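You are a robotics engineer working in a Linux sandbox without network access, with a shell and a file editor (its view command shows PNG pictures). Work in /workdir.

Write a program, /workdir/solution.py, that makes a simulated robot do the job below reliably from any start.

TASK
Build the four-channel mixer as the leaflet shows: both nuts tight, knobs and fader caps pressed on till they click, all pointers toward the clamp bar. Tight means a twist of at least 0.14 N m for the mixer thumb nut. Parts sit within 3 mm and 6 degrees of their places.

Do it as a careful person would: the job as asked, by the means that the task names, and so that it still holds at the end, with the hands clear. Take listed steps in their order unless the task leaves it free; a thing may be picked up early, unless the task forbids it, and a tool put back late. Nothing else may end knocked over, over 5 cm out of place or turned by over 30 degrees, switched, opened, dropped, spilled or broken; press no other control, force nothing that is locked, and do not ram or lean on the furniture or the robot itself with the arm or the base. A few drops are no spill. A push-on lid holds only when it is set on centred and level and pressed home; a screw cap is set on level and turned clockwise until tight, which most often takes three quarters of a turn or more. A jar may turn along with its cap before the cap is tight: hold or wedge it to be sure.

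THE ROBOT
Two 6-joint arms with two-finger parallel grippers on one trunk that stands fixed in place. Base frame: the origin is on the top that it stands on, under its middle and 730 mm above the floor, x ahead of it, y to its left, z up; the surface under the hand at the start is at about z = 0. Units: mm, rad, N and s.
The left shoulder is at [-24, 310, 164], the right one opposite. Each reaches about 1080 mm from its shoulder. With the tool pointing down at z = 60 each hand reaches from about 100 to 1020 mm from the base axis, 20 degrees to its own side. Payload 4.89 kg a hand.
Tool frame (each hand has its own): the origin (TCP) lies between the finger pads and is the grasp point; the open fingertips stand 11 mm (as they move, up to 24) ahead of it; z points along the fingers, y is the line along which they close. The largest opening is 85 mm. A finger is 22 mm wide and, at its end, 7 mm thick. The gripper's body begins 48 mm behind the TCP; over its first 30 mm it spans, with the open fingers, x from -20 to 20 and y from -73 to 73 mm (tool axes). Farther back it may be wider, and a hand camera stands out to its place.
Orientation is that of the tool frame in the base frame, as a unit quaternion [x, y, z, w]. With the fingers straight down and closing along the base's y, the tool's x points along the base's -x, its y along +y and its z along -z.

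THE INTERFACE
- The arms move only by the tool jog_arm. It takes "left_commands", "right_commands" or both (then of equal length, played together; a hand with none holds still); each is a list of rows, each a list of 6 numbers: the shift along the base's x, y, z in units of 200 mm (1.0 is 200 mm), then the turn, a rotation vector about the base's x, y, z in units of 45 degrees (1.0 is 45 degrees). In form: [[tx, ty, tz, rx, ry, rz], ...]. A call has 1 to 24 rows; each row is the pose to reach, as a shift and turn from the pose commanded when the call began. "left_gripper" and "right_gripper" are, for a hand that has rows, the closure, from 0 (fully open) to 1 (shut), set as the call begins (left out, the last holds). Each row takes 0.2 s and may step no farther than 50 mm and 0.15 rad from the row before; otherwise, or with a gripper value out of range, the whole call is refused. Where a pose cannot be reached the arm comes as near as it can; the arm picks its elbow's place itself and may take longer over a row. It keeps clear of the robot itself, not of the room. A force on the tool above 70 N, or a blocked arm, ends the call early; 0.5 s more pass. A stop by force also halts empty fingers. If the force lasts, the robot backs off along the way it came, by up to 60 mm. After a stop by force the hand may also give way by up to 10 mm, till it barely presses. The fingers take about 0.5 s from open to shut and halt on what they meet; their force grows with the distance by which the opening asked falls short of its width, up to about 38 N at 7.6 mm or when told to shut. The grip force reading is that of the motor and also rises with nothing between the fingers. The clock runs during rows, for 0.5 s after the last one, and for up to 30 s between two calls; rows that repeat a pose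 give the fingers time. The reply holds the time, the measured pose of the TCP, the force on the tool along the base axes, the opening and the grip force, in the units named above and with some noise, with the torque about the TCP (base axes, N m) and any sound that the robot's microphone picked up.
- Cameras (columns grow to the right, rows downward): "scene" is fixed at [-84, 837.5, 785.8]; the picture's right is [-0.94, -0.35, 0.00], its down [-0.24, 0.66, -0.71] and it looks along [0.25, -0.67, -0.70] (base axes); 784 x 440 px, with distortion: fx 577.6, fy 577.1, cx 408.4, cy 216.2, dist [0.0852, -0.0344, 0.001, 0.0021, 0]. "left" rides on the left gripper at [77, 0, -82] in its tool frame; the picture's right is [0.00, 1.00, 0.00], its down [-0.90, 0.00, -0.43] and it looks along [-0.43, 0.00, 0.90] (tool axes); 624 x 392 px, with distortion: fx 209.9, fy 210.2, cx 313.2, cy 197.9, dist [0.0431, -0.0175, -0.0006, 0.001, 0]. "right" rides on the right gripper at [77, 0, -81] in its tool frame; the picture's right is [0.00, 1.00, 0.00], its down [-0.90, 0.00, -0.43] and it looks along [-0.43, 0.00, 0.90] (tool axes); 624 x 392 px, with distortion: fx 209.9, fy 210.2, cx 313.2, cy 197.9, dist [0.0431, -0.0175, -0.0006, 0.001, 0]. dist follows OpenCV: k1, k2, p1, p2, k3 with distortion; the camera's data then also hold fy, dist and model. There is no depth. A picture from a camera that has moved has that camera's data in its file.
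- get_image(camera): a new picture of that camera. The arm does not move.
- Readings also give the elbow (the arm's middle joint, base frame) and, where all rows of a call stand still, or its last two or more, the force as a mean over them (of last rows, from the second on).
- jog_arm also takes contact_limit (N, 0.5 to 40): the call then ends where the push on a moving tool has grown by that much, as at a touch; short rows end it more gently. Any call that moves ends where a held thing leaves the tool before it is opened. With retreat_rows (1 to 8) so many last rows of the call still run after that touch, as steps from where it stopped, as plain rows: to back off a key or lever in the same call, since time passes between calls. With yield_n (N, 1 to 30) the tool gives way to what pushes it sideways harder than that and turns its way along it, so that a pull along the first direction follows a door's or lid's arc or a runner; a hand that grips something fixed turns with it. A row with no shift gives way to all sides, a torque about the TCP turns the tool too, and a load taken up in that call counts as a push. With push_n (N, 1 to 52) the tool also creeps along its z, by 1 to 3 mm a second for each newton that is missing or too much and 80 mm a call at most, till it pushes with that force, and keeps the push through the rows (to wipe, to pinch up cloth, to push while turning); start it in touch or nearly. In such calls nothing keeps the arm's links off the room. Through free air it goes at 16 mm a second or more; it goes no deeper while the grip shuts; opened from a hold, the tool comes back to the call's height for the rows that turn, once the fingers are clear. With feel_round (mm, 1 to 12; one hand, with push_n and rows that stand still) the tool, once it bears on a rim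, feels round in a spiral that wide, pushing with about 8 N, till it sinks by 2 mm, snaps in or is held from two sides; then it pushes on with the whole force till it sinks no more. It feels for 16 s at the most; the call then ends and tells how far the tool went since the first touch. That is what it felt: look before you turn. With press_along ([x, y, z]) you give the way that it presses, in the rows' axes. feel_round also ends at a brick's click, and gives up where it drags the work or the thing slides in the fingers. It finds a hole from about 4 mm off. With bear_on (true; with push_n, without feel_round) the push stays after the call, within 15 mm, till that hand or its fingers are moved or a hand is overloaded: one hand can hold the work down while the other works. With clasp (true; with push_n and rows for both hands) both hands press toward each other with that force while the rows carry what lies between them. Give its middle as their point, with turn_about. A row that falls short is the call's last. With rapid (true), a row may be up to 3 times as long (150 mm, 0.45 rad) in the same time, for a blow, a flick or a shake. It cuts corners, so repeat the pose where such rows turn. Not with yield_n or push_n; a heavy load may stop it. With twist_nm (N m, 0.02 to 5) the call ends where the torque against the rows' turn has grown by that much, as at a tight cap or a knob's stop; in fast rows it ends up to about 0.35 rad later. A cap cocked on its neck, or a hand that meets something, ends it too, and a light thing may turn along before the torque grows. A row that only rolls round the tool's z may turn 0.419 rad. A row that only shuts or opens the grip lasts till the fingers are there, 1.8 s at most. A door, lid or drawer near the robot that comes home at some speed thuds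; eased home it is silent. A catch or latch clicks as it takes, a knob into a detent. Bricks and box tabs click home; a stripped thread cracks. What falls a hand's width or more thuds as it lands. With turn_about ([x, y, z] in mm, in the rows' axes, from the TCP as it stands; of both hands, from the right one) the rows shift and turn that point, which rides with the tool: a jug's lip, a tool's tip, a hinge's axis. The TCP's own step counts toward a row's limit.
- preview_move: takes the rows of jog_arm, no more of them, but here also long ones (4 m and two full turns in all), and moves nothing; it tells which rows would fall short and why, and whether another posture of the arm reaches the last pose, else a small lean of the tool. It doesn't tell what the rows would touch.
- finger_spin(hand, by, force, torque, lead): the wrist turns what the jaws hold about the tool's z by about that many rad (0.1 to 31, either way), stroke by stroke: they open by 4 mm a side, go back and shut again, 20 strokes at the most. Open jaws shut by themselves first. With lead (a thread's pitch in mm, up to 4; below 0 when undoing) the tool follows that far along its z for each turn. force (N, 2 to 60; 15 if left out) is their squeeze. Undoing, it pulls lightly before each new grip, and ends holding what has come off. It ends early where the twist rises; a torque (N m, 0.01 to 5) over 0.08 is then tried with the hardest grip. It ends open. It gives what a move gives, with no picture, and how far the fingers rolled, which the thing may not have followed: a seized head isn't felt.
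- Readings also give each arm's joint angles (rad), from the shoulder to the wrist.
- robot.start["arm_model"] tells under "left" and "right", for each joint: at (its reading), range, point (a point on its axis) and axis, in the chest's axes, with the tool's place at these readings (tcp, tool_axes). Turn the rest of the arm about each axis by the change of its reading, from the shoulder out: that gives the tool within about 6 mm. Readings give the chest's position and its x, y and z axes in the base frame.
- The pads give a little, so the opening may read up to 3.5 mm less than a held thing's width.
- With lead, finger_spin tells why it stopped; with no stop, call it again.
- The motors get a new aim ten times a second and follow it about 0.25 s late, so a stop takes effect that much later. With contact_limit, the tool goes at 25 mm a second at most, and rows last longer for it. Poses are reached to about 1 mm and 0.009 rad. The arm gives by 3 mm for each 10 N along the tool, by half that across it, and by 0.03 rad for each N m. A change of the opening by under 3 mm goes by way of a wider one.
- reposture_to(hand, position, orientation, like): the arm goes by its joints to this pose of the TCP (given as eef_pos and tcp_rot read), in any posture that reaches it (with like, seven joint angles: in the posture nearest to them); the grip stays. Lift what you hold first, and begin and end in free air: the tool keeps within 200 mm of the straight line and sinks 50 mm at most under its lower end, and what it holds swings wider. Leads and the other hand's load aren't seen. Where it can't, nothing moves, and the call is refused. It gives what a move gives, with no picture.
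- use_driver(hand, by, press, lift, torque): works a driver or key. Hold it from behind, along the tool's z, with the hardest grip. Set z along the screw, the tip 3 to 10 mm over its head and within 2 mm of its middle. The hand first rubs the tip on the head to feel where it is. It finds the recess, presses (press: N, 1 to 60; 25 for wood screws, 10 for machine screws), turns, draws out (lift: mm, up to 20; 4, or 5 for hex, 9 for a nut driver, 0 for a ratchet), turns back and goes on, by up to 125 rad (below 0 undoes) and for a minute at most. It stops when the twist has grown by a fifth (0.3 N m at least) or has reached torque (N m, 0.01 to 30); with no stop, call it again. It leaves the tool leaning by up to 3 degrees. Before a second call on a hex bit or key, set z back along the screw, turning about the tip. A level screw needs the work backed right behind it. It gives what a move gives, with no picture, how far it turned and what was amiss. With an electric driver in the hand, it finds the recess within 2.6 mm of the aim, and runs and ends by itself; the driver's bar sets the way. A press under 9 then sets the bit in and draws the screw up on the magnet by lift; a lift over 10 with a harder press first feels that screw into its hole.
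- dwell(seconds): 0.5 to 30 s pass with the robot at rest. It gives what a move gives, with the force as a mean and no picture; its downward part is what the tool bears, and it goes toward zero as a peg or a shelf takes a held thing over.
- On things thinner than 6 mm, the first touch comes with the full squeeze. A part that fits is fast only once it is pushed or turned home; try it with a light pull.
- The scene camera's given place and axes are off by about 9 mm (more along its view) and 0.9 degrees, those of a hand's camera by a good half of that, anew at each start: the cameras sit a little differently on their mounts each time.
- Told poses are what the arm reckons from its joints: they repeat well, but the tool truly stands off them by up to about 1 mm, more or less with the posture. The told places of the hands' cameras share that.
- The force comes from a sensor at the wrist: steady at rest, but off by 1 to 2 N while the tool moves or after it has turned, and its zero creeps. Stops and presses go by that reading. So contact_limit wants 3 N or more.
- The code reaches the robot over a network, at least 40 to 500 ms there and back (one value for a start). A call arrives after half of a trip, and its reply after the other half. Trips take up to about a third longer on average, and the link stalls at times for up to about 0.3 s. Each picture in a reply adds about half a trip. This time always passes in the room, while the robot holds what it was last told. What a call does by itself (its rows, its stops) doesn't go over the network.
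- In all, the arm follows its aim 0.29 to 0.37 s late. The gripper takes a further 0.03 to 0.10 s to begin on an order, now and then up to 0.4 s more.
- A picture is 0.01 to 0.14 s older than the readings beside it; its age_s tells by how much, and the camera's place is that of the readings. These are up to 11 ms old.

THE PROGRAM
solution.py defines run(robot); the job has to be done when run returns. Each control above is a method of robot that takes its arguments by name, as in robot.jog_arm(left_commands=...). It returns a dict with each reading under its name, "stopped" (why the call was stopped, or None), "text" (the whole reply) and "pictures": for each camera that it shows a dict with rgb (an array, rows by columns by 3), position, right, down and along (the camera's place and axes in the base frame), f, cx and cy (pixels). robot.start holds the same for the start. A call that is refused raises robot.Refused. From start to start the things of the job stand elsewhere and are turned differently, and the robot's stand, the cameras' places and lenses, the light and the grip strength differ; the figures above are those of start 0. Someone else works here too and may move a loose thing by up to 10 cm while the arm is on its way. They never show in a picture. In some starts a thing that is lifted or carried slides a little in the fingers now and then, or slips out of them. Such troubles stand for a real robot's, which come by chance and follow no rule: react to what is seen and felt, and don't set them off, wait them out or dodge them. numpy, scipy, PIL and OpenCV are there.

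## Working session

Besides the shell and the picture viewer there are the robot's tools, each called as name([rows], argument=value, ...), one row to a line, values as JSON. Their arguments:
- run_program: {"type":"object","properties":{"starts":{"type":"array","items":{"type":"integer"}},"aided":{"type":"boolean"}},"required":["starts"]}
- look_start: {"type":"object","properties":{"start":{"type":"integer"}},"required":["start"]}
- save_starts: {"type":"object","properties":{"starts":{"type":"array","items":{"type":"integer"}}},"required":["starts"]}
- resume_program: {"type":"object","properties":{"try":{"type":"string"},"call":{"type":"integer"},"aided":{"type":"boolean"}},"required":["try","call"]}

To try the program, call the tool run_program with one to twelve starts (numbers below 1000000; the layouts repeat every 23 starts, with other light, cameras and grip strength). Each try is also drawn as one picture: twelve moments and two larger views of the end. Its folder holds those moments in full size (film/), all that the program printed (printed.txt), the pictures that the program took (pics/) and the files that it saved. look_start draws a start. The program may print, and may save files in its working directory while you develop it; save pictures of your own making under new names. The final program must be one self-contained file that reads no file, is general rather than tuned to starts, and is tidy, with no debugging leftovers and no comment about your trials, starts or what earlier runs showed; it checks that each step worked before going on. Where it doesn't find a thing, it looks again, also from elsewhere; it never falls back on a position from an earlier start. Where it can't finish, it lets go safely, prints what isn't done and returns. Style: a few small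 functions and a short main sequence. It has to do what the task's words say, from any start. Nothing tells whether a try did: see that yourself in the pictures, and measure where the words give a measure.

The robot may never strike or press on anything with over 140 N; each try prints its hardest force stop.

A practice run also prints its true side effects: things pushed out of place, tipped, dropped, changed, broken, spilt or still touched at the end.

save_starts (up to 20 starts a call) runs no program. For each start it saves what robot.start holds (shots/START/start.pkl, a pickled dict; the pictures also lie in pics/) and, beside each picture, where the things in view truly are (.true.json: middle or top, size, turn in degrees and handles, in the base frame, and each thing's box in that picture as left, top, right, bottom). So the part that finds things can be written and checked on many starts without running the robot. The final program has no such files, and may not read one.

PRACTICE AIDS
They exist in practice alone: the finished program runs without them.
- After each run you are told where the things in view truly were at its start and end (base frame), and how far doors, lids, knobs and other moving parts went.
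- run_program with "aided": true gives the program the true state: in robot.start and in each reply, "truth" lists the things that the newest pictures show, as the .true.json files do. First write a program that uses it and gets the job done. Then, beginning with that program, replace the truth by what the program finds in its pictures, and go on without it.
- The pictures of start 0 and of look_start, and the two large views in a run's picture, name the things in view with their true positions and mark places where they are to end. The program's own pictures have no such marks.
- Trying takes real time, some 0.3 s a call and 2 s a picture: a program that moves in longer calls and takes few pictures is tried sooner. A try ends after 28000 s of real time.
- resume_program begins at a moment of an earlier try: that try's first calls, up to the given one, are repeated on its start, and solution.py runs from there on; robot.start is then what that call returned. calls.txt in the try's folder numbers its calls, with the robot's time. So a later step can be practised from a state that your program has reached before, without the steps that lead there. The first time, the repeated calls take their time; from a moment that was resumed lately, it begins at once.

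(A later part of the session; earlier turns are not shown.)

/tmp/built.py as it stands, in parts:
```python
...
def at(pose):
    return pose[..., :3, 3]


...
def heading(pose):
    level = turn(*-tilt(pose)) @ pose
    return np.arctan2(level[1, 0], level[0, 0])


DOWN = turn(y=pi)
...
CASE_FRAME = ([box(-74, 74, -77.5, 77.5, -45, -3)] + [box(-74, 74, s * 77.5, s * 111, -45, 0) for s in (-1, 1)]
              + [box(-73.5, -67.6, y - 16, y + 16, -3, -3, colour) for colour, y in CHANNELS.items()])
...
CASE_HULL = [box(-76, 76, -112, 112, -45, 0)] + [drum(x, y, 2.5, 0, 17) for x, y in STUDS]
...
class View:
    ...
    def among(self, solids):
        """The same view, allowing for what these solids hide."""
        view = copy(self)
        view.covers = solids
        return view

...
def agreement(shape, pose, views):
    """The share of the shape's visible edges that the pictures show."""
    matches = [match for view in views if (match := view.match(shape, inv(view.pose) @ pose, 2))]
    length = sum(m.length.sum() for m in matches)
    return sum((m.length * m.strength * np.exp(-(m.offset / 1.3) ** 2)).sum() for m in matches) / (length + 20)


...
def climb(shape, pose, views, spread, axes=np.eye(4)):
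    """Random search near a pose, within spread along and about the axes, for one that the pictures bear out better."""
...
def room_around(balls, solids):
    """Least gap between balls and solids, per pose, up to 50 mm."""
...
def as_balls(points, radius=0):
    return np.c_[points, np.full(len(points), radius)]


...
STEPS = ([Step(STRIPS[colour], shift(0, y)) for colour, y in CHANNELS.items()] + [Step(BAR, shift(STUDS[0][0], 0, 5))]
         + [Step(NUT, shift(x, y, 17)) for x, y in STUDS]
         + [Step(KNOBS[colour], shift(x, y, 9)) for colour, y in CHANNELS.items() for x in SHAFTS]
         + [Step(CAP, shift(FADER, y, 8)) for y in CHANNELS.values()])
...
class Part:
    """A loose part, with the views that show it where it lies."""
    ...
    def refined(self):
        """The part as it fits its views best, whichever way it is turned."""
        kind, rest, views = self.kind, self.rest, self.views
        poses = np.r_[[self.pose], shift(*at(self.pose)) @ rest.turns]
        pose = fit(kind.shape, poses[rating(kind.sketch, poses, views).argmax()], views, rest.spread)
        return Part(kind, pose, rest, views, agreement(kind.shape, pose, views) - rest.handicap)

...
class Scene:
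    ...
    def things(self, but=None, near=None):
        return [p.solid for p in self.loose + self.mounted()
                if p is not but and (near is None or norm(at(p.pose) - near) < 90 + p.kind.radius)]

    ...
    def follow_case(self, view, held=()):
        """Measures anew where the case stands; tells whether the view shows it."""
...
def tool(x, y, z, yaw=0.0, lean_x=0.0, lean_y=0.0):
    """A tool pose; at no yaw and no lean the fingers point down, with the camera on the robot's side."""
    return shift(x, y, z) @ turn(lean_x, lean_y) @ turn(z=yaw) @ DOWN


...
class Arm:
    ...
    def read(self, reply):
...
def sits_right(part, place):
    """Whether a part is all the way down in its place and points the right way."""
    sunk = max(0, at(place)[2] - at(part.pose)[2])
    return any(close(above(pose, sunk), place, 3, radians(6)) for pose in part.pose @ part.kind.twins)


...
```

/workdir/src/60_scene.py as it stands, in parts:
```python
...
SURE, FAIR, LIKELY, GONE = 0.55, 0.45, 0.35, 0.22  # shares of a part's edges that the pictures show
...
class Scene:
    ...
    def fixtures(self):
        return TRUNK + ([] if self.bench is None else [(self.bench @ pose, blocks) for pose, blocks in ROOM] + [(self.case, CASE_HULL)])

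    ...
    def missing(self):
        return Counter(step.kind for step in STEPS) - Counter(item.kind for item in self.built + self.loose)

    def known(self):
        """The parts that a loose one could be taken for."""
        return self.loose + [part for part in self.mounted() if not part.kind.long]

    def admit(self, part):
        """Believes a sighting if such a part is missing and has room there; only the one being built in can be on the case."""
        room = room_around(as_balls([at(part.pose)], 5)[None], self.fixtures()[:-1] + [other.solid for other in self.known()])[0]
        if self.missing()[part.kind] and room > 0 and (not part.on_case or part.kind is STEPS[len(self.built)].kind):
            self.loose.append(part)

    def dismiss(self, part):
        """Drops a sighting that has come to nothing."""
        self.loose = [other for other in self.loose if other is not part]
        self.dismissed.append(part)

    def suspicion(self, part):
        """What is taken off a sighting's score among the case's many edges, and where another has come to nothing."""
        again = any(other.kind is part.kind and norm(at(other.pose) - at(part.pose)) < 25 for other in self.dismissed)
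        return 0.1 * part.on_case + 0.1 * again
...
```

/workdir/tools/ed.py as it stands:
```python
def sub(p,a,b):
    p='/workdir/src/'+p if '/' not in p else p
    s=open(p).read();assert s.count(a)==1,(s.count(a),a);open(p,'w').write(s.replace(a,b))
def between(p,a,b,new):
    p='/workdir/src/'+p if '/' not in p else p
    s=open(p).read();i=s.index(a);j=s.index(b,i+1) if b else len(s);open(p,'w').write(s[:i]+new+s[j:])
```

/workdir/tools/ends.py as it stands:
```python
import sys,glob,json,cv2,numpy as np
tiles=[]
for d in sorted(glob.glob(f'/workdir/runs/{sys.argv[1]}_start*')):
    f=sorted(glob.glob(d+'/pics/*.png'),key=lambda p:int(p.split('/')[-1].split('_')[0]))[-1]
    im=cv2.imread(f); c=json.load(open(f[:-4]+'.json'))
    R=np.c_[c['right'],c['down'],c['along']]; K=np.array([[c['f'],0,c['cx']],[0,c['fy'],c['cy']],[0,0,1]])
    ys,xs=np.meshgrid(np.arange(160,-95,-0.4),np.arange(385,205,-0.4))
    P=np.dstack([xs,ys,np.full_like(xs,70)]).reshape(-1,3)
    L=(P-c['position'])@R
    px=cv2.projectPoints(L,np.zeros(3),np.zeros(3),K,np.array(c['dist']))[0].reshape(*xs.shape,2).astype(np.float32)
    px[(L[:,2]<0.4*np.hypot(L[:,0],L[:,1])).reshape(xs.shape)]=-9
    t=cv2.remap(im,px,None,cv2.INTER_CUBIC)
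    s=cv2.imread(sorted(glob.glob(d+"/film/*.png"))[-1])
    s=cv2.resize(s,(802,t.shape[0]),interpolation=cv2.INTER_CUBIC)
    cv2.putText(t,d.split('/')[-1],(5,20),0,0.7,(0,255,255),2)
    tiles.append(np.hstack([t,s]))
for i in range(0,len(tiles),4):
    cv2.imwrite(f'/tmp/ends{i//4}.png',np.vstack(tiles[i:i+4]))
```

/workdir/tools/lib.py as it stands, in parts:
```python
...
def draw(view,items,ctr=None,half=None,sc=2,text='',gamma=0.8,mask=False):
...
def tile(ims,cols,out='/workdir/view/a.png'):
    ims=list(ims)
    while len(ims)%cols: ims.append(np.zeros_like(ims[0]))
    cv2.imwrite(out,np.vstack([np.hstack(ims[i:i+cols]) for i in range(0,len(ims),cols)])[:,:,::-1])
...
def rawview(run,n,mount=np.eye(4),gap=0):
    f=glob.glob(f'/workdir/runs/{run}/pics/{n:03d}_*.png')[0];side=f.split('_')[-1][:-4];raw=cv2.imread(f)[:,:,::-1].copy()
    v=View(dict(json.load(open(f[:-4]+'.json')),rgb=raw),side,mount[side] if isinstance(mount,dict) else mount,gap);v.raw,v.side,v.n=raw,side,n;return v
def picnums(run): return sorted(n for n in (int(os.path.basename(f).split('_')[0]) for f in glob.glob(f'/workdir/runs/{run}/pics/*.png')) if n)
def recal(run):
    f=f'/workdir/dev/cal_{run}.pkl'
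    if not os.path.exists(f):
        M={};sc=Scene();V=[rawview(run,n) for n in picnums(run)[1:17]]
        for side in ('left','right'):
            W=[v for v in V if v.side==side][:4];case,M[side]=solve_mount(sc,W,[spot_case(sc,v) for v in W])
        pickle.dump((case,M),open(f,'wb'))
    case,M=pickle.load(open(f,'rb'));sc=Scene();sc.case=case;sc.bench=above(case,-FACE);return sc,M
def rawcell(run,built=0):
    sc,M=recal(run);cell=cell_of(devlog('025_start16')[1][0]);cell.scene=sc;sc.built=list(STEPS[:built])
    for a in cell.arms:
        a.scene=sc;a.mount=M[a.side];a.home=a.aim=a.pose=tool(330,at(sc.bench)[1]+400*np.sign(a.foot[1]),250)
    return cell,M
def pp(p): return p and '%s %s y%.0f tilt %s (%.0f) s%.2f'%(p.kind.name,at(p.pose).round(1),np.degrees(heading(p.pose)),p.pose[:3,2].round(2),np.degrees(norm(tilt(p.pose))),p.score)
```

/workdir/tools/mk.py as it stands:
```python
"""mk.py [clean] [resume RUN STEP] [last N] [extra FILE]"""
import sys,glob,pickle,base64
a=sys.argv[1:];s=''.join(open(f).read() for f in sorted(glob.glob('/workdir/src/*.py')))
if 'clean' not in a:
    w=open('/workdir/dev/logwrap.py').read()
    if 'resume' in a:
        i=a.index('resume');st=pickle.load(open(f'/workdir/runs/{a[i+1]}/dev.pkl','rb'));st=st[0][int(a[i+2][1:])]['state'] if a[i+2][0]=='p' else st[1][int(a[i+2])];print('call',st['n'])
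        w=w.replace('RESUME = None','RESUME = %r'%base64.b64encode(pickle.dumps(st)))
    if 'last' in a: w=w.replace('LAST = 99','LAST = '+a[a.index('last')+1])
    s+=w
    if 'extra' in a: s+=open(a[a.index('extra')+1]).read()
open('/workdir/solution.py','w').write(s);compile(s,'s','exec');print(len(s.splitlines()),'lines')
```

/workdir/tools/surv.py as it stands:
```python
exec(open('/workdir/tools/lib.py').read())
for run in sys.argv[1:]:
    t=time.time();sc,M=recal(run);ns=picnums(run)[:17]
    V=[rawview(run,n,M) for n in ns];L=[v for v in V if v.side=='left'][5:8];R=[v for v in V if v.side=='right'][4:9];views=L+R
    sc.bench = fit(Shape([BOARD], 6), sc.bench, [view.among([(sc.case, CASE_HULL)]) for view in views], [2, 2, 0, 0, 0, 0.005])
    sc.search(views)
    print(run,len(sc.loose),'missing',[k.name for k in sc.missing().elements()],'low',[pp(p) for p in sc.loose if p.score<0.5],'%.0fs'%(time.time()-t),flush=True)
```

View /workdir/view/a.png

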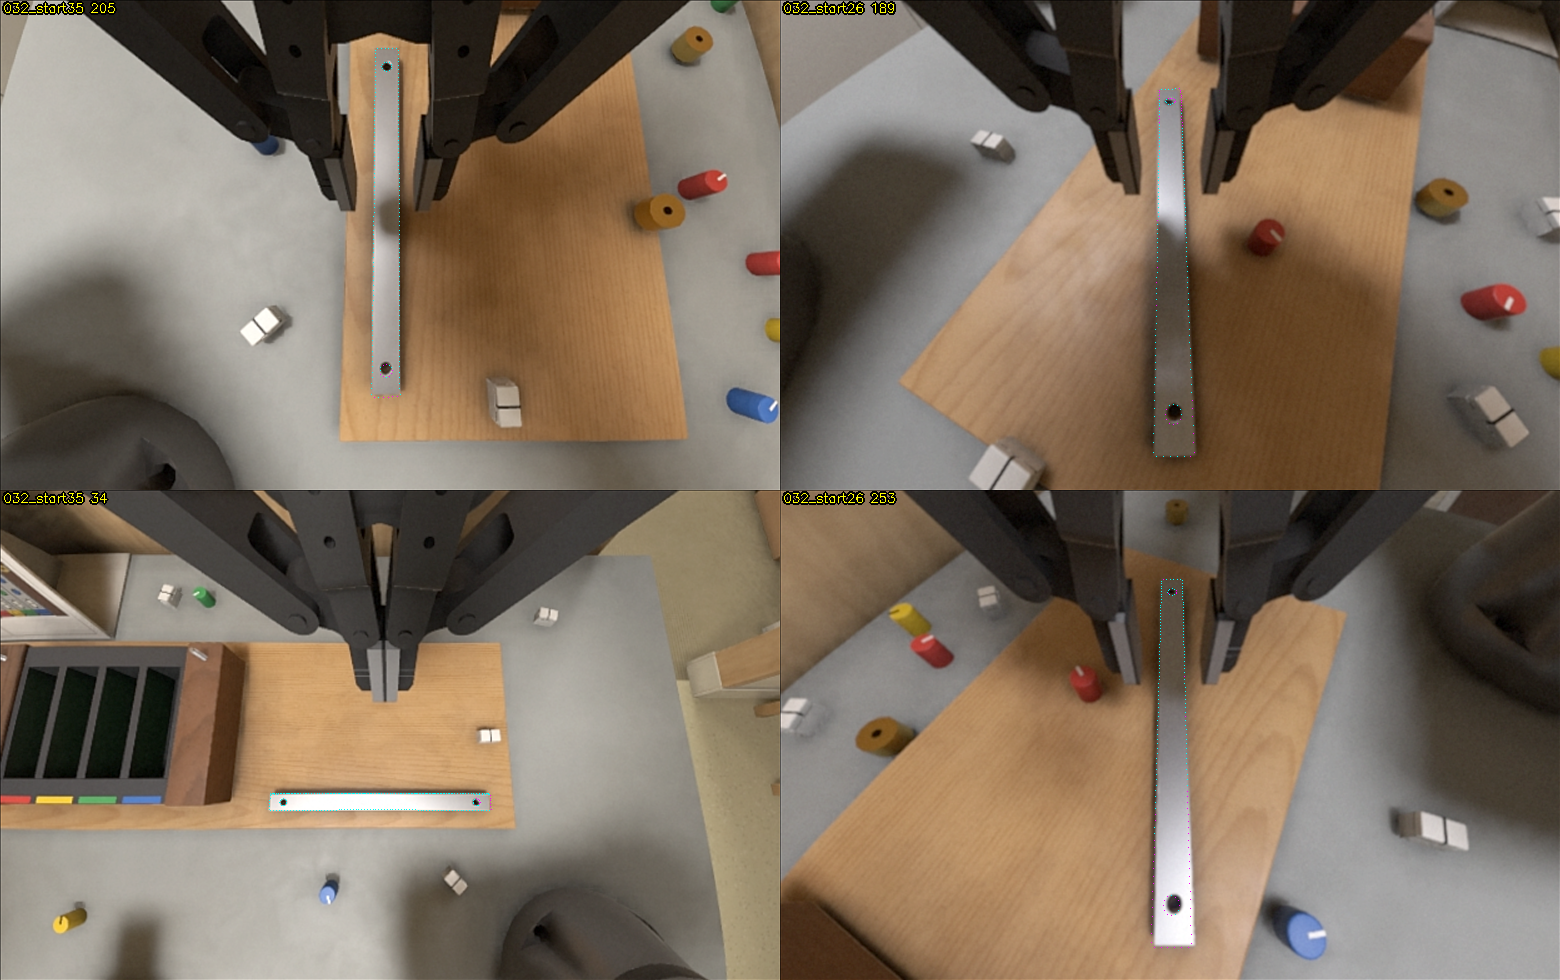

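```bash
cd /workdir && awk '/=== STEP 15/{f=1} f' runs/031_start52/log.txt | grep -E "# (admit|DROP)" | cut -c1-110 | head -30; awk '/=== STEP 12/{f=1} f' runs/032_start52/log.txt | grep -E "#" | cut -c1-150 | head -20;  grep -n -B8 -A3 "^552 " runs/032_start52/log.txt | cut -c1-220
```

```text
   # admit fader cap [181.7 -103.6 7.0 y-86 t0] s0.67 E(far) 
   # DROP fader cap from [151.1 -103.2 55.0 y155 t0] TRUE [([440.0, -327.0, 7.0], 0)]
   # admit fader cap [248.7 -22.7 59.7 y179 t59] s0.56 E(far) 
   # admit fader cap [249.0 -8.6 66.2 y177 t52] s0.45 E(far) 
   # admit fader cap [249.1 -9.1 65.9 y179 t50] s0.36 E(far) 
   # admit fader cap [248.8 -6.3 59.8 y-179 t90] s0.43 E(far) 
   # admit fader cap [249.3 -0.8 56.4 y178 t56] s0.61 E(far) 
   # admit fader cap [430.3 -252.2 7.0 y9 t0] s0.65 E(far) 
   # admit fader cap [431.6 -223.3 7.0 y9 t0] s0.65 E(far) 
   # admit fader cap [431.6 -223.3 7.0 y9 t0] s0.67 E(far) 
   # admit fader cap [434.3 -209.7 5.8 y-174 t90] s0.53 E(far) 
   # admit fader cap [440.5 -326.5 7.0 y112 t0] s0.60 E(0.5 0.5 -0.0 y-0.7 T0) 
   # admit fader cap [426.8 -302.1 7.0 y-67 t0] s0.56 E(-0.2 -0.1 -0.0 y-0.1 T0) 
   # admit fader cap [426.9 -302.2 7.0 y-67 t0] s0.60 E(-0.1 -0.2 -0.0 y-0.2 T0) 
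   # admit fader cap [427.0 -331.1 7.0 y-67 t0] s0.60 E(0.0 -0.1 -0.0 y-0.2 T0) 
   # admit fader cap [426.8 -330.8 7.0 y-67 t0] s0.60 E(-0.2 0.2 0.0 y-0.0 T0) 
   # admit fader cap [424.3 -353.8 7.0 y-69 t0] s0.57 E(0.3 0.2 -0.0 y0.8 T0) 
   # admit fader cap [424.2 -354.1 7.0 y-70 t0] s0.59 E(0.2 -0.1 0.0 y0.2 T0) 
   # admit fader cap [424.7 -383.6 7.0 y-70 t0] s0.61 E(-0.3 0.4 0.0 y0.2 T0) 
   # admit fader cap [424.9 -383.6 7.0 y-70 t0] s0.63 E(-0.1 0.4 0.0 y0.3 T0) 
   # admit fader cap [426.2 -409.8 7.0 y110 t0] s0.61 E(0.2 0.2 0.0 y-1.2 T0) 
   # admit fader cap [426.2 -409.9 7.0 y110 t0] s0.62 E(0.2 0.1 0.0 y-1.2 T0) 
   # admit fader cap [427.1 -438.9 7.0 y109 t0] s0.61 E(0.1 0.1 0.0 y-1.5 T0) 
   # admit fader cap [427.1 -439.0 7.0 y110 t0] s0.65 E(0.1 -0.0 0.0 y-0.7 T0) 
   # admit fader cap [427.8 -468.5 7.0 y111 t0] s0.64 E(-0.2 0.5 0.0 y-0.4 T0) 
   # admit fader cap [427.7 -468.3 7.0 y111 t0] s0.66 E(-0.3 0.7 0.0 y-0.4 T0) 
   # admit fader cap [414.1 -492.6 7.0 y110 t0] s0.62 E(0.1 0.4 0.0 y-0.7 T0) 
   # admit fader cap [414.2 -492.6 7.0 y110 t0] s0.67 E(0.2 0.4 0.0 y-0.8 T0) 
   # admit fader cap [403.4 -519.5 7.0 y114 t0] s0.36 E(4.4 -9.5 -0.0 y0.5 T0) 
   # admit fader cap [65.5 -256.1 7.0 y-128 t0] s0.53 E(far) 
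   # plan green knob [323.4 -87.2 50.0 y-127 t15] s0.53 E(-1.6 0.8 -13.0 y-122.5 T0) NOPLAN (7s cpu)
   # route NONE [325.2 -91.5 159.9 y94 t0] -> [324.8 -91.1 160.0 y-147 t0] 
   # admit green knob [212.1 -86.2 27.6 y170 t53] s0.42 E(far) 
   # review green knob [212.1 -86.2 27.6 y170 t53] s0.42 E(far) -> False missing ['green knob'] 
   # route NONE [330.0 -467.6 250.0 y0 t0] -> [146.4 -167.4 160.0 y-129 t0] 
   # admit green knob [291.4 -85.9 50.3 y153 t4] s0.48 E(far) 
   # plan green knob [291.4 -85.9 50.3 y153 t4] s0.48 E(far) NOPLAN (6s cpu)
   # route NONE [254.1 15.1 160.6 y120 t0] -> [253.7 15.4 160.0 y-120 t0] 
   # route NONE [379.5 -407.6 190.0 y132 t0] -> [330.0 -557.6 190.0 y132 t10] 
   # admit green knob [291.0 -87.7 47.8 y-138 t11] s0.44 E(far) 
   # plan green knob [291.0 -87.7 47.8 y-138 t11] s0.44 E(far) NOPLAN (7s cpu)
   # route NONE [330.0 -467.6 250.0 y0 t0] -> [284.2 -5.4 160.0 y-141 t0] 
   # route NONE [380.5 -407.3 190.0 y132 t0] -> [330.0 -557.6 190.0 y132 t10] 
859-   # review green knob [309.2 -68.6 61.8 y109 t90] s0.59 E(0.2 0.4 -0.2 y0.0 T90) -> True missing [] 
860-   # plan green knob [309.0 -68.4 61.8 y108 t90] s0.67 E(-0.0 0.6 -0.2 y0.0 T90) right w15.2 o21.2 c4.4 [303.6 -73.1 88.3 y41 t15] -> [318.9 -260.4 17.2 y37 t90] (24s cpu)
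861-548 1332s r fetch>come_down>go g=21.2 n=6 [304.1 -73.4 124.2 y41 t15] gap 20.7 F [-0.2, 0.5, -0.4] Tz -0.04 
862-549 PIC right fetch>come_down
863-   # admit green knob [309.2 -68.4 61.8 y109 t90] s0.68 E(0.2 0.6 -0.2 y0.0 T90) 
864-   # review green knob [309.0 -68.4 61.8 y108 t90] s0.67 E(-0.0 0.6 -0.2 y0.0 T90) -> True missing [] 
865-550 1334s r fetch>come_down n=1 [304.1 -73.0 110.8 y42 t15] gap 20.7 F [0.1, 0.5, -0.4] Tz -0.02 
866-551 1336s r fetch contact_limit=8 n=2 [303.9 -73.3 90.0 y42 t15] gap 20.7 F [-0.3, -0.9, 3.8] Tz 0.03 
867:552 1338s r fetch g=0.0 n=1 [303.6 -72.8 93.6 y42 t15] gap 0.0 F [-0.7, 0.1, 10.3] Tz 0.0 
868-553 1340s r fetch g=21.2 n=2 [303.8 -72.7 94.1 y42 t15] gap 20.7 F [0.2, -0.2, -0.4] Tz -0.01 
869-554 1342s r fetch n=2 [303.5 -73.6 124.7 y42 t15] gap 20.7 F [0.6, -0.2, -1.5] Tz -0.01 
870-   # fetch FAILED 
```

```bash
cd /workdir && cp -r src dev/src_032 && cat > /tmp/e.py <<'E'
exec(open('tools/ed.py').read())
sub('60_scene.py','''        """Believes a sighting if such a part is missing and has room there; only the one being built in can be on the case."""
        room = room_around(as_balls([at(part.pose)], 5)[None], self.fixtures()[:-1] + [other.solid for other in self.known()])[0]
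        if self.missing()[part.kind] and room > 0 and (not part.on_case or part.kind is STEPS[len(self.built)].kind):
            self.loose.append(part)

    def dismiss(self, part):
        """Drops a sighting that has come to nothing."""
        self.loose = [other for other in self.loose if other is not part]
        self.dismissed.append(part)
''','''        """Believes a sighting if such a part is missing and has room there; only the one being built in can be on the case."""
        middle = as_balls([at(part.pose)])[None]
        fixed = self.fixtures()[:-1] + ([] if part.kind.long else [(self.case, CASE_HULL[:1])])
        fits = room_around(middle, fixed)[0] > 1.5 and room_around(middle, [other.solid for other in self.known()])[0] > 5
        if self.missing()[part.kind] and fits and (not part.on_case or part.kind is STEPS[len(self.built)].kind):
            self.loose.append(part)

    def dismiss(self, part):
        """Drops a sighting that has come to nothing, and unless it was clear from several sides, doubts its like from now on."""
        self.loose = [other for other in self.loose if other is not part]
        if not (part.studied and part.score > SURE):
            self.dismissed.append(part)
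''')
E
python /tmp/e.py && (timeout 570 python tools/surv.py 028_start46 028_start49 028_start53 028_start64 031_start25 031_start32 032_start26 > /tmp/s0.txt 2>&1 & timeout 570 python tools/surv.py 029_start1018 029_start2030 029_start3021 029_start4021 031_start37 031_start52 032_start35 > /tmp/s1.txt 2>&1; wait; cat /tmp/s0.txt /tmp/s1.txt)
```

```text
028_start46 19 missing [] low ['blue knob [171.6 -18.1   7.8] y-108 tilt [1.   0.08 0.  ] (90) s0.48', 'green knob [ 405.5 -304.4    8.5] y-1 tilt [0. 0. 1.] (0) s0.47', 'fader cap [448.3 -79.8   7. ] y62 tilt [ 0. -0.  1.] (0) s0.48', 'fader cap [ 470.  -127.3    7. ] y-124 tilt [-0.  0.  1.] (0) s0.47'] 56s
028_start49 19 missing [] low [] 41s
028_start53 19 missing [] low ['fader cap [  64.7 -154.7    7. ] y145 tilt [-0.  0.  1.] (0) s0.50'] 28s
028_start64 19 missing [] low [] 24s
031_start25 19 missing [] low [] 39s
031_start32 19 missing [] low [] 20s
032_start26 19 missing [] low ['fader cap [ 472.6 -134.9    7. ] y-65 tilt [-0. -0.  1.] (0) s0.49'] 43s
029_start1018 19 missing [] low [] 59s
029_start2030 19 missing [] low ['thumb nut [ 183.1 -417.8   10. ] y-74 tilt [-0.79  0.07  0.61] (53) s0.37', 'fader cap [ 440.7 -325.9    7. ] y-67 tilt [-0. -0.  1.] (0) s0.49'] 57s
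029_start3021 19 missing [] low ['thumb nut [ 407.  -439.4   10.8] y-119 tilt [1.   0.02 0.  ] (90) s0.39', 'fader cap [ 421.9 -515.3    7. ] y84 tilt [-0.  0.  1.] (0) s0.47', 'fader cap [  59.2 -290.     5.8] y56 tilt [ 0.83 -0.56  0.  ] (90) s0.47'] 46s
029_start4021 19 missing [] low [] 38s
031_start37 19 missing [] low [] 44s
031_start52 19 missing [] low [] 70s
032_start35 19 missing [] low [] 41s
```

```bash
cd /workdir && python tools/mk.py clean && cp solution.py dev/sol_033.py && (python -m pyflakes solution.py 2>&1 | head); awk 'length>140' solution.py | wc -l
```

```text
1537 lines
python3.13: No module named pyflakes
0
```

run_program(starts=[2312,4602,6906,9209])

```text
start 2312: the program ran to its end; ended at 969 s after 460 calls; force stops 0; side effects: none; picture: runs/033_start2312/film.png
truly, at the start (base frame, mm): red channel strip middle [293.0, 331.0, 35.0], turned -88.0 degrees; yellow channel strip middle [293.0, 195.0, 35.0], turned -91.0 degrees; green channel strip middle [331.0, 528.0, 26.0], turned 145.0 degrees; blue channel strip middle [178.0, 267.0, 33.0], turned -82.0 degrees; clamp bar middle [217.0, -230.0, 14.0], turned -90.0 degrees; mixer thumb nut middle [388.0, -234.0, 16.0], turned -178.0 degrees; mixer thumb nut middle [444.0, -102.0, 7.0], turned -109.0 degrees; red mixer knob middle [471.0, -265.0, 9.0], turned 149.0 degrees; red mixer knob middle [431.0, -212.0, 9.0], turned -57.0 degrees; yellow mixer knob middle [108.0, 64.0, 9.0], turned -92.0 degrees; yellow mixer knob middle [477.0, -308.0, 9.0], turned -174.0 degrees; green mixer knob middle [452.0, -21.0, 9.0], turned 37.0 degrees; green mixer knob middle [490.0, -52.0, 9.0], turned -43.0 degrees; blue mixer knob middle [441.0, -351.0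, 9.0], turned -50.0 degrees; blue mixer knob middle [132.0, -181.0, 9.0], turned 113.0 degrees; fader cap middle [428.0, -423.0, 7.0], turned -14.0 degrees
truly, at the end (base frame, mm): red channel strip middle [295.0, 87.0, 46.0], turned -90.0 degrees; yellow channel strip middle [295.0, 49.0, 46.0], turned -90.0 degrees; green channel strip middle [294.0, 11.0, 46.0], turned -90.0 degrees; blue channel strip middle [295.0, -27.0, 46.0], turned -90.0 degrees; clamp bar middle [354.0, 31.0, 59.0], turned -90.0 degrees; mixer thumb nut middle [355.0, 126.0, 71.0], turned 156.0 degrees; mixer thumb nut middle [355.0, -66.0, 71.0], turned -127.0 degrees; red mixer knob middle [327.0, 87.0, 63.0], turned -89.0 degrees; red mixer knob middle [294.0, 87.0, 63.0], turned -90.0 degrees; yellow mixer knob middle [327.0, 49.0, 63.0], turned -91.0 degrees; yellow mixer knob middle [294.0, 49.0, 63.0], turned -89.0 degrees; green mixer knob middle [326.0, 11.0, 63.0], turned -91.0 degrees; green mixer knob middle [293.0, 11.0, 63.0], turned -90.0 degrees; blue mixer knob middle [294.0, -27.0, 63.0], turned -89.0 degrees; blue mixer knob middle [327.0, -27.0, 63.0], turned -89.0 degrees; fader cap middle [259.0, -26.0, 62.0], turned -87.0 degrees
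The mixer is built.

start 4602: the program ran to its end; ended at 1045 s after 493 calls; force stops 0; side effects: none; picture: runs/033_start4602/film.png
truly, at the start (base frame, mm): red channel strip middle [293.0, 331.0, 35.0], turned -88.0 degrees; yellow channel strip middle [107.0, 91.0, 26.0], turned 17.0 degrees; green channel strip middle [311.0, 481.0, 31.0], turned -15.0 degrees; blue channel strip middle [293.0, 263.0, 35.0], turned -92.0 degrees; clamp bar middle [217.0, -230.0, 14.0], turned -90.0 degrees; mixer thumb nut middle [181.0, -377.0, 7.0], turned -35.0 degrees; mixer thumb nut middle [303.0, -419.0, 7.0], turned 113.0 degrees; red mixer knob middle [405.0, -252.0, 9.0], turned 69.0 degrees; red mixer knob middle [341.0, -202.0, 18.0], turned 82.0 degrees; yellow mixer knob middle [433.0, 7.0, 9.0], turned -151.0 degrees; green mixer knob middle [149.0, -77.0, 9.0], turned 66.0 degrees; green mixer knob middle [133.0, -235.0, 9.0], turned -92.0 degrees; blue mixer knob middle [474.0, -21.0, 9.0], turned 166.0 degrees; blue mixer knob middle [368.0, -386.0, 8.0], turned 0.0 degrees; fader cap middle [266.0, -333.0, 16.0], turned -172.0 degrees; fader cap middle [154.0, -302.0, 7.0], turned 51.0 degrees
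truly, at the end (base frame, mm): red channel strip middle [293.0, 87.0, 46.0], turned -91.0 degrees; yellow channel strip middle [292.0, 49.0, 46.0], turned -91.0 degrees; green channel strip middle [291.0, 12.0, 46.0], turned -91.0 degrees; blue channel strip middle [289.0, -27.0, 46.0], turned -91.0 degrees; clamp bar middle [350.0, 30.0, 59.0], turned -92.0 degrees; mixer thumb nut middle [354.0, 125.0, 71.0], turned -44.0 degrees; mixer thumb nut middle [348.0, -67.0, 71.0], turned 63.0 degrees; red mixer knob middle [325.0, 87.0, 63.0], turned -90.0 degrees; red mixer knob middle [292.0, 87.0, 63.0], turned -92.0 degrees; yellow mixer knob middle [291.0, 49.0, 63.0], turned -91.0 degrees; yellow mixer knob middle [324.0, 49.0, 63.0], turned -91.0 degrees; green mixer knob middle [290.0, 12.0, 63.0], turned -91.0 degrees; green mixer knob middle [323.0, 11.0, 63.0], turned -91.0 degrees; blue mixer knob middle [321.0, -28.0, 63.0], turned -90.0 degrees; blue mixer knob middle [288.0, -27.0, 63.0], turned -92.0 degrees; fader cap middle [256.0, 50.0, 62.0], turned -91.0 degrees
The mixer is built.

start 6906: the program ran to its end; ended at 1009 s after 491 calls; force stops 0; side effects: none; picture: runs/033_start6906/film.png
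truly, at the start (base frame, mm): red channel strip middle [255.0, 324.0, 35.0], turned 141.0 degrees; yellow channel strip middle [293.0, 95.0, 35.0], turned -91.0 degrees; green channel strip middle [359.0, 363.0, 32.0], turned 5.0 degrees; blue channel strip middle [293.0, 163.0, 35.0], turned -92.0 degrees; clamp bar middle [233.0, -393.0, 14.0], turned 94.0 degrees; mixer thumb nut middle [182.0, -418.0, 10.0], turned -98.0 degrees; mixer thumb nut middle [290.0, -520.0, 7.0], turned -170.0 degrees; red mixer knob middle [160.0, -216.0, 9.0], turned 43.0 degrees; red mixer knob middle [461.0, -167.0, 9.0], turned 69.0 degrees; yellow mixer knob middle [480.0, -479.0, 9.0], turned 163.0 degrees; yellow mixer knob middle [425.0, -213.0, 9.0], turned 150.0 degrees; green mixer knob middle [84.0, -211.0, 9.0], turned 39.0 degrees; green mixer knob middle [406.0, -400.0, 9.0], turned -14.0 degrees; blue mixer knob middle [457.0, -399.0, 9.0], turned 23.0 degrees; blue mixer knob middle [346.0, -501.0, 9.0], turned 15.0 degrees; fader cap middle [440.0, -327.0, 7.0], turned -157.0 degrees
truly, at the end (base frame, mm): red channel strip middle [292.0, -10.0, 46.0], turned -90.0 degrees; yellow channel strip middle [292.0, -48.0, 46.0], turned -90.0 degrees; green channel strip middle [292.0, -86.0, 46.0], turned -90.0 degrees; blue channel strip middle [292.0, -124.0, 46.0], turned -90.0 degrees; clamp bar middle [352.0, -67.0, 59.0], turned 90.0 degrees; mixer thumb nut middle [352.0, 28.0, 71.0], turned 105.0 degrees; mixer thumb nut middle [352.0, -164.0, 71.0], turned 173.0 degrees; red mixer knob middle [291.0, -10.0, 63.0], turned -89.0 degrees; red mixer knob middle [324.0, -10.0, 63.0], turned -90.0 degrees; yellow mixer knob middle [291.0, -48.0, 63.0],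 turned -90.0 degrees; yellow mixer knob middle [324.0, -48.0, 63.0], turned -89.0 degrees; green mixer knob middle [324.0, -86.0, 63.0], turned -91.0 degrees; green mixer knob middle [291.0, -86.0, 63.0], turned -90.0 degrees; blue mixer knob middle [291.0, -124.0, 63.0], turned -94.0 degrees; blue mixer knob middle [324.0, -124.0, 63.0], turned -89.0 degrees; fader cap middle [256.0, -48.0, 62.0], turned -90.0 degrees
The mixer is built.

start 9209: the program ran to its end; ended at 1089 s after 527 calls; force stops 0; side effects: none; picture: runs/033_start9209/film.png
truly, at the start (base frame, mm): red channel strip middle [293.0, 381.0, 35.0], turned -88.0 degrees; yellow channel strip middle [293.0, 245.0, 35.0], turned -91.0 degrees; green channel strip middle [289.0, 480.0, 35.0], turned 57.0 degrees; blue channel strip middle [293.0, 313.0, 35.0], turned -92.0 degrees; clamp bar middle [153.0, -154.0, 5.0], turned 77.0 degrees; mixer thumb nut middle [362.0, -174.0, 16.0], turned 176.0 degrees; mixer thumb nut middle [202.0, -339.0, 7.0], turned -42.0 degrees; red mixer knob middle [456.0, 16.0, 9.0], turned 85.0 degrees; red mixer knob middle [173.0, -20.0, 9.0], turned -2.0 degrees; yellow mixer knob middle [131.0, 6.0, 9.0], turned -7.0 degrees; yellow mixer knob middle [486.0, -57.0, 9.0], turned -102.0 degrees; green mixer knob middle [331.0, -328.0, 9.0], turned 8.0 degrees; green mixer knob middle [312.0, -165.0, 18.0], turned 109.0 degrees; blue mixer knob middle [460.0, -289.0, 9.0], turned 128.0 degrees; blue mixer knob middle [468.0, -19.0, 9.0], turned -151.0 degrees; fader cap middle [100.0, -177.0, 6.0], turned 75.0 degrees
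truly, at the end (base frame, mm): red channel strip middle [291.0, 139.0, 46.0], turned -89.0 degrees; yellow channel strip middle [291.0, 101.0, 46.0], turned -89.0 degrees; green channel strip middle [292.0, 64.0, 46.0], turned -90.0 degrees; blue channel strip middle [292.0, 25.0, 46.0], turned -89.0 degrees; clamp bar middle [351.0, 83.0, 59.0], turned -89.0 degrees; mixer thumb nut middle [351.0, 179.0, 71.0], turned 143.0 degrees; mixer thumb nut middle [352.0, -13.0, 71.0], turned -79.0 degrees; red mixer knob middle [290.0, 139.0, 63.0], turned -89.0 degrees; red mixer knob middle [323.0, 139.0, 63.0], turned -88.0 degrees; yellow mixer knob middle [323.0, 102.0, 63.0], turned -89.0 degrees; yellow mixer knob middle [290.0, 101.0, 63.0], turned -90.0 degrees; green mixer knob middle [324.0, 64.0, 63.0], turned -89.0 degrees; green mixer knob middle [291.0, 64.0, 63.0], turned -88.0 degrees; blue mixer knob middle [324.0, 25.0, 63.0], turned -89.0 degrees; blue mixer knob middle [291.0, 25.0, 63.0], turned -91.0 degrees; fader cap middle [256.0, 24.0, 62.0], turned 91.0 degrees
Not done: thumb nut (fast, but not seen to sit right).
```

```bash
cd /workdir && python tools/ends.py 033 && grep -n "finger_spin" runs/033_start9209/calls.txt | cut -c1-260; ls runs/033_start9209/pics | grep png | sed 's/.png//' | tr '\n' ' '; sed -n 1,3p runs/033_start9209/calls.txt | cut -c1-300
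```

```text
183:183 415.0 s finger_spin
184:184 423.5 s finger_spin
185:185 435.7 s finger_spin
223:223 575.8 s finger_spin
224:224 584.3 s finger_spin
225:225 596.3 s finger_spin
000_left 000_right 000_scene 006_left 009_left 011_left 014_left 016_left 019_left 021_left 023_left 027_right 030_right 032_right 035_right 037_right 040_right 042_right 044_right 047_right 051_left 062_left 068_left 070_left 078_left 085_left 087_left 095_left 103_left 105_left 112_left 118_left 122_right 130_right 132_right 134_right 141_right 147_right 154_right 161_right 169_right 172_right 178_right 184_right 190_right 224_right 226_right 232_right 269_right 271_right 278_right 283_right 289_right 295_right 297_right 305_right 310_right 312_right 318_right 324_right 330_right 336_right 338_right 345_right 350_right 356_right 362_right 364_right 371_right 376_right 382_right 388_right 390_right 396_right 403_right 405_right 411_right 418_right 421_right 423_right 429_right 434_right 440_right 445_right 447_right 454_right 461_left 467_left 469_left 474_left 480_left 483_left 488_left 494_left 501_left 504_right 510_right 517_right 520_left 522_left 524_left 530_left 535_left 541_left 547_left 551_right 553_right 555_right 561_right 566_right 572_right 578_right 1 1.7 s jog_arm
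2 4.0 s jog_arm
3 6.1 s jog_arm
```

View /tmp/ends0.png

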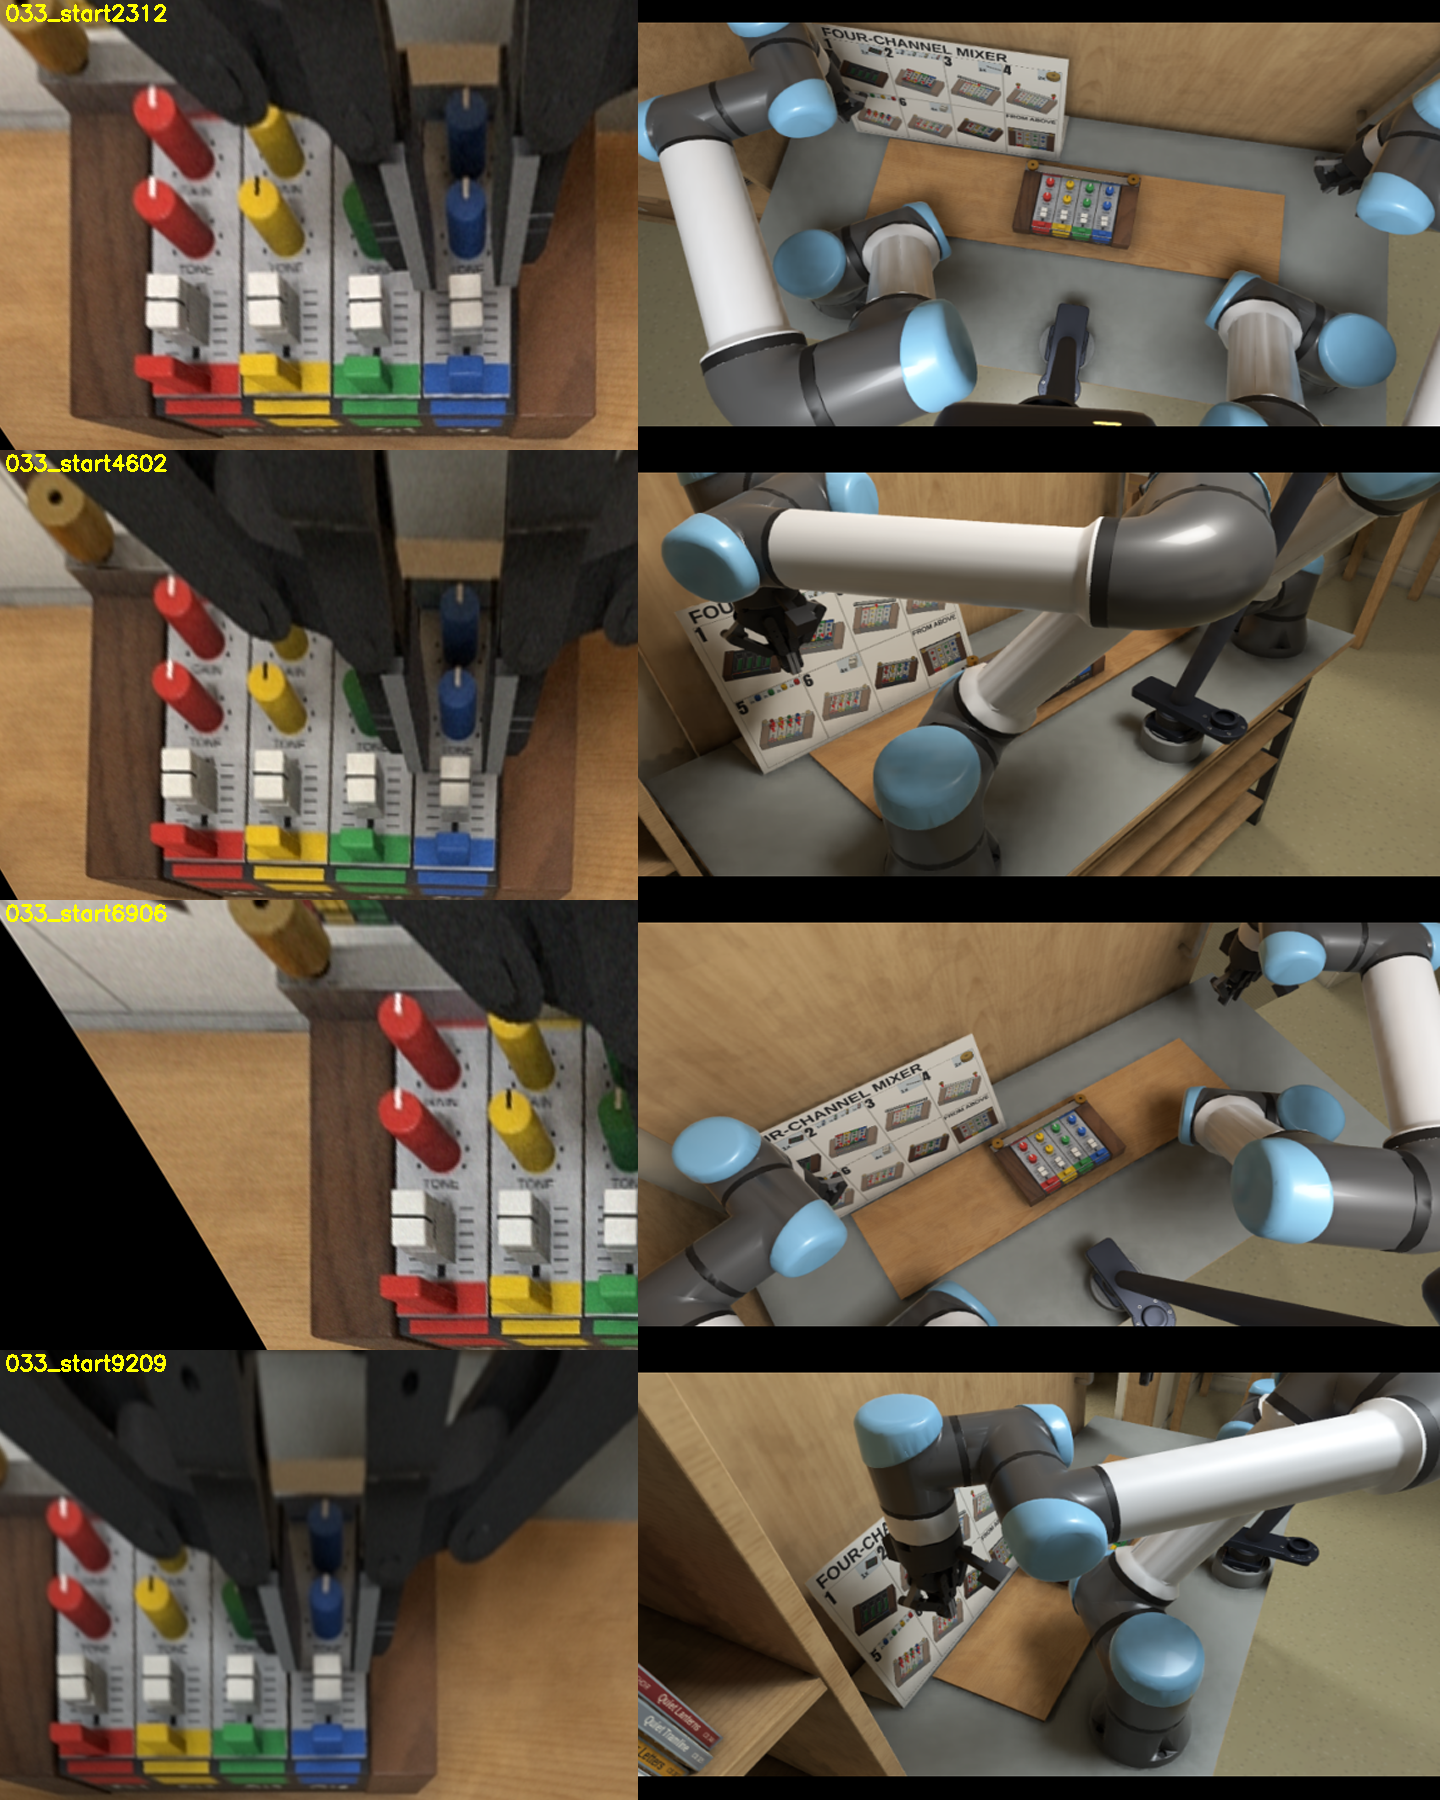

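```bash
cd /workdir && cat > /tmp/t.py <<'E'
exec(open('/workdir/tools/lib.py').read())
run='033_start9209';ims=[]
for n,b in ((224,5),(269,6)):
    cell,M=rawcell(run,b);sc=cell.scene;step=STEPS[b]
    v=rawview(run,n,M,37)
    print(sc.follow_case(v,[(sc.case@step.place,step.kind.shape.solids)]),at(sc.case),np.degrees(heading(sc.case)),at(v.tool),np.degrees(heading(v.tool@DOWN)))
    place=sc.case@step.place;kind=step.kind
    views=[v.among([(sc.case,CASE_FRAME[:3])]+sc.things(near=at(place)))]
    rest=kind.rests[0]._replace(spread=np.array([0.5,0.5,2,0,0,kind.level[5]]),handicap=0)
    p=Part(kind,climb(kind.sketch,place,views,rest.spread),rest,views).refined();print(pp(p),at(place),sits_right(p,place),agreement(kind.shape,place,views))
    ims+=[draw(v,[],at(place),50,5),draw(views[0],[(kind.shape,p.pose)],at(place),50,5)]
tile(ims,2)
E
python /tmp/t.py
```

```text
True [291.95  85.46  54.  ] 0.23419100964179954 [353.33 -11.71 126.02] 52.72133832497543
thumb nut [354.  -10.4  66.7] y-14 tilt [ 0. -0.  1.] (0) s0.65 [352.36 -10.81  70.84] True 0.2584005646510627
True [290.98  83.    54.  ] 0.362699612760463 [349.99 178.94 125.38] -23.796026121590508
thumb nut [351.1 178.6  70.1] y20 tilt [ 0. -0.  1.] (0) s0.73 [350.38 179.86  71.01] True 0.46331462556871905
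```

View /workdir/view/a.png

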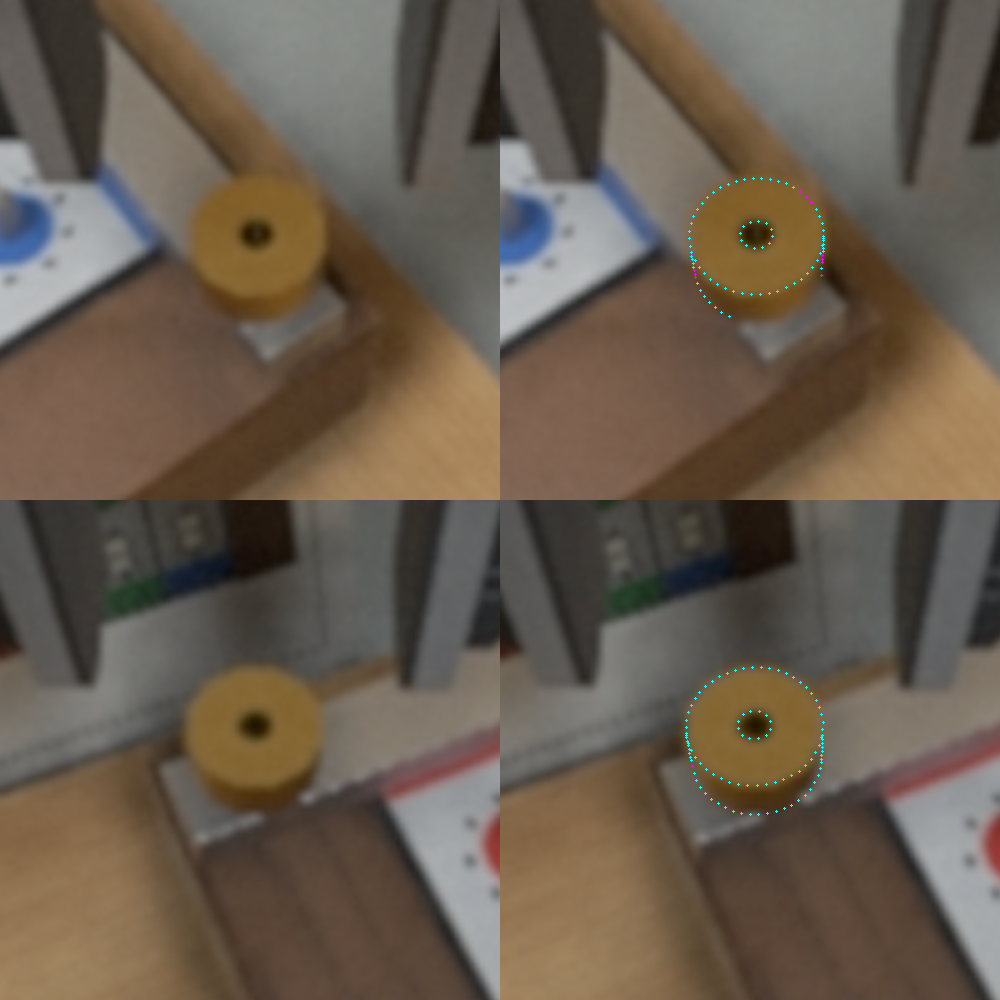

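```bash
cd /workdir && cat tools/knobs.py; cat > /tmp/t.py <<'E'
exec(open('/workdir/tools/lib.py').read())
run='033_start6906';sc,M=recal(run)
for n in picnums(run)[-40:]:
    v=rawview(run,n,M,15.1);print(n,v.side,at(v.tool).round(),round(np.degrees(heading(v.tool@DOWN))),end=' | ')
E
python /tmp/t.py
```

```text
exec(open('/workdir/tools/lib.py').read())
RUNS=[os.path.basename(d) for d in sorted(glob.glob('runs/01[89]_*')+glob.glob('runs/0[2-9]*_*')) if os.path.exists(d+'/dev.pkl') and os.path.getsize(d+'/dev.pkl')]
def nearest(truth,kind,p):
    tr=[t for t in truth if 'knob' in t['name'] and kindof(t['name']) is kind]
    t=min(tr,key=lambda t:norm(p-t['centre']),default=None)
    return t if t and norm(p-t['centre'])<8 else None
def held():
    for run in RUNS:
        P=devlog(run)[0];ks=sorted(P)
        for i,n in enumerate(ks):
            d=P[n];a=d['state']['arms'][d['side']=='right']
            if a['load'] and 'knob' in a['load']:
                v=pic(run,n);k=KINDS[a['load']];t=nearest(d['truth'],k,at(v.tool@a['hold']))
                if t and t['tilt']<20: yield run,n,ks[i-1],v,k,t
if __name__=='__main__':
  for run,n,pn,v,k,t in held():
    taken=inv(v.arm['grip'][0]);nom=v.tool@taken
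    e0=np.degrees(wrap(heading(nom)-radians(t['yaw']+90)))
    sp=np.array([1.5,.5,0,0,0,.3])
    p=fit(k.shape,climb(k.sketch,nom,[v],sp,v.tool),[v],sp,v.tool)
    e1=np.degrees(wrap(heading(p)-radians(t['yaw']+90)))
    pv=devlog(run)[0][pn];pa=pv['state']['arms'][pv['side']=='right']
    pre=''
    if not pa['load']:
        m=[l for l in open(f'runs/{run}/log.txt').read().split(f'\n{pn} PIC')[1].split('\n')[:6] if '# review' in l]
        pre=re.findall(r'E\(.*? y(\S+)',m[0]) if m else ''
    print(run,n,k.name,'tilt %.0f'%np.degrees(norm(tilt(v.tool@DOWN))),'gap',v.gap,'pre',pre,'nominal %.1f vision %.1f'%(e0,e1),'T',t['tilt'],'s%.2f'%agreement(k.shape,p,[v])[0])
343 right [ 425. -213.   67.] 37 | 350 right [323. -48. 106.] 157 | 355 right [323. -48. 123.] 159 | 357 right [ 473. -479.   67.] 8 | 363 right [ 342. -281.   61.] 112 | 368 right [ 340. -275.   76.] 153 | 375 right [290. -49. 105.] 157 | 380 right [289. -49. 122.] 156 | 382 right [  87. -209.   67.] -163 | 388 right [136. -27.  51.] -172 | 393 right [133. -28.  67.] 142 | 400 right [323. -87. 106.] 22 | 405 right [323. -87. 122.] 22 | 407 right [ 412. -399.   67.] 5 | 413 right [ 326. -261.   61.] -8 | 418 right [ 319. -260.   76.] 39 | 424 right [290. -87. 106.] -22 | 431 right [290. -87. 120.] -24 | 433 right [ 346. -500.   67.] 81 | 439 right [ 325. -125.  106.] -22 | 444 right [ 324. -125.  123.] -21 | 446 right [ 457. -399.   67.] 0 | 452 right [ 291. -125.  107.] -112 | 458 right [ 291. -125.  122.] -116 | 460 right [ 176. -104.   66.] 3 | 466 right [ 121. -141.   49.] 47 | 472 right [ 124. -137.   65.] 137 | 478 right [255. -11. 104.] -180 | 485 right [254. -10. 113.] -180 | 487 right [ 440. -326.   66.] 113 | 494 right [256. -49. 104.] -180 | 499 right [255. -48. 122.] 180 | 501 right [ 430. -251.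   66.] 10 | 507 right [256. -87. 104.] 0 | 513 right [256. -86. 114.] 0 | 515 right [  60. -252.   67.] -40 | 522 right [ 347. -302.   60.] -54 | 527 right [ 351. -307.   75.] 35 | 533 right [ 256. -125.  104.] 0 | 540 right [ 254. -124.  112.] -1 | 
```

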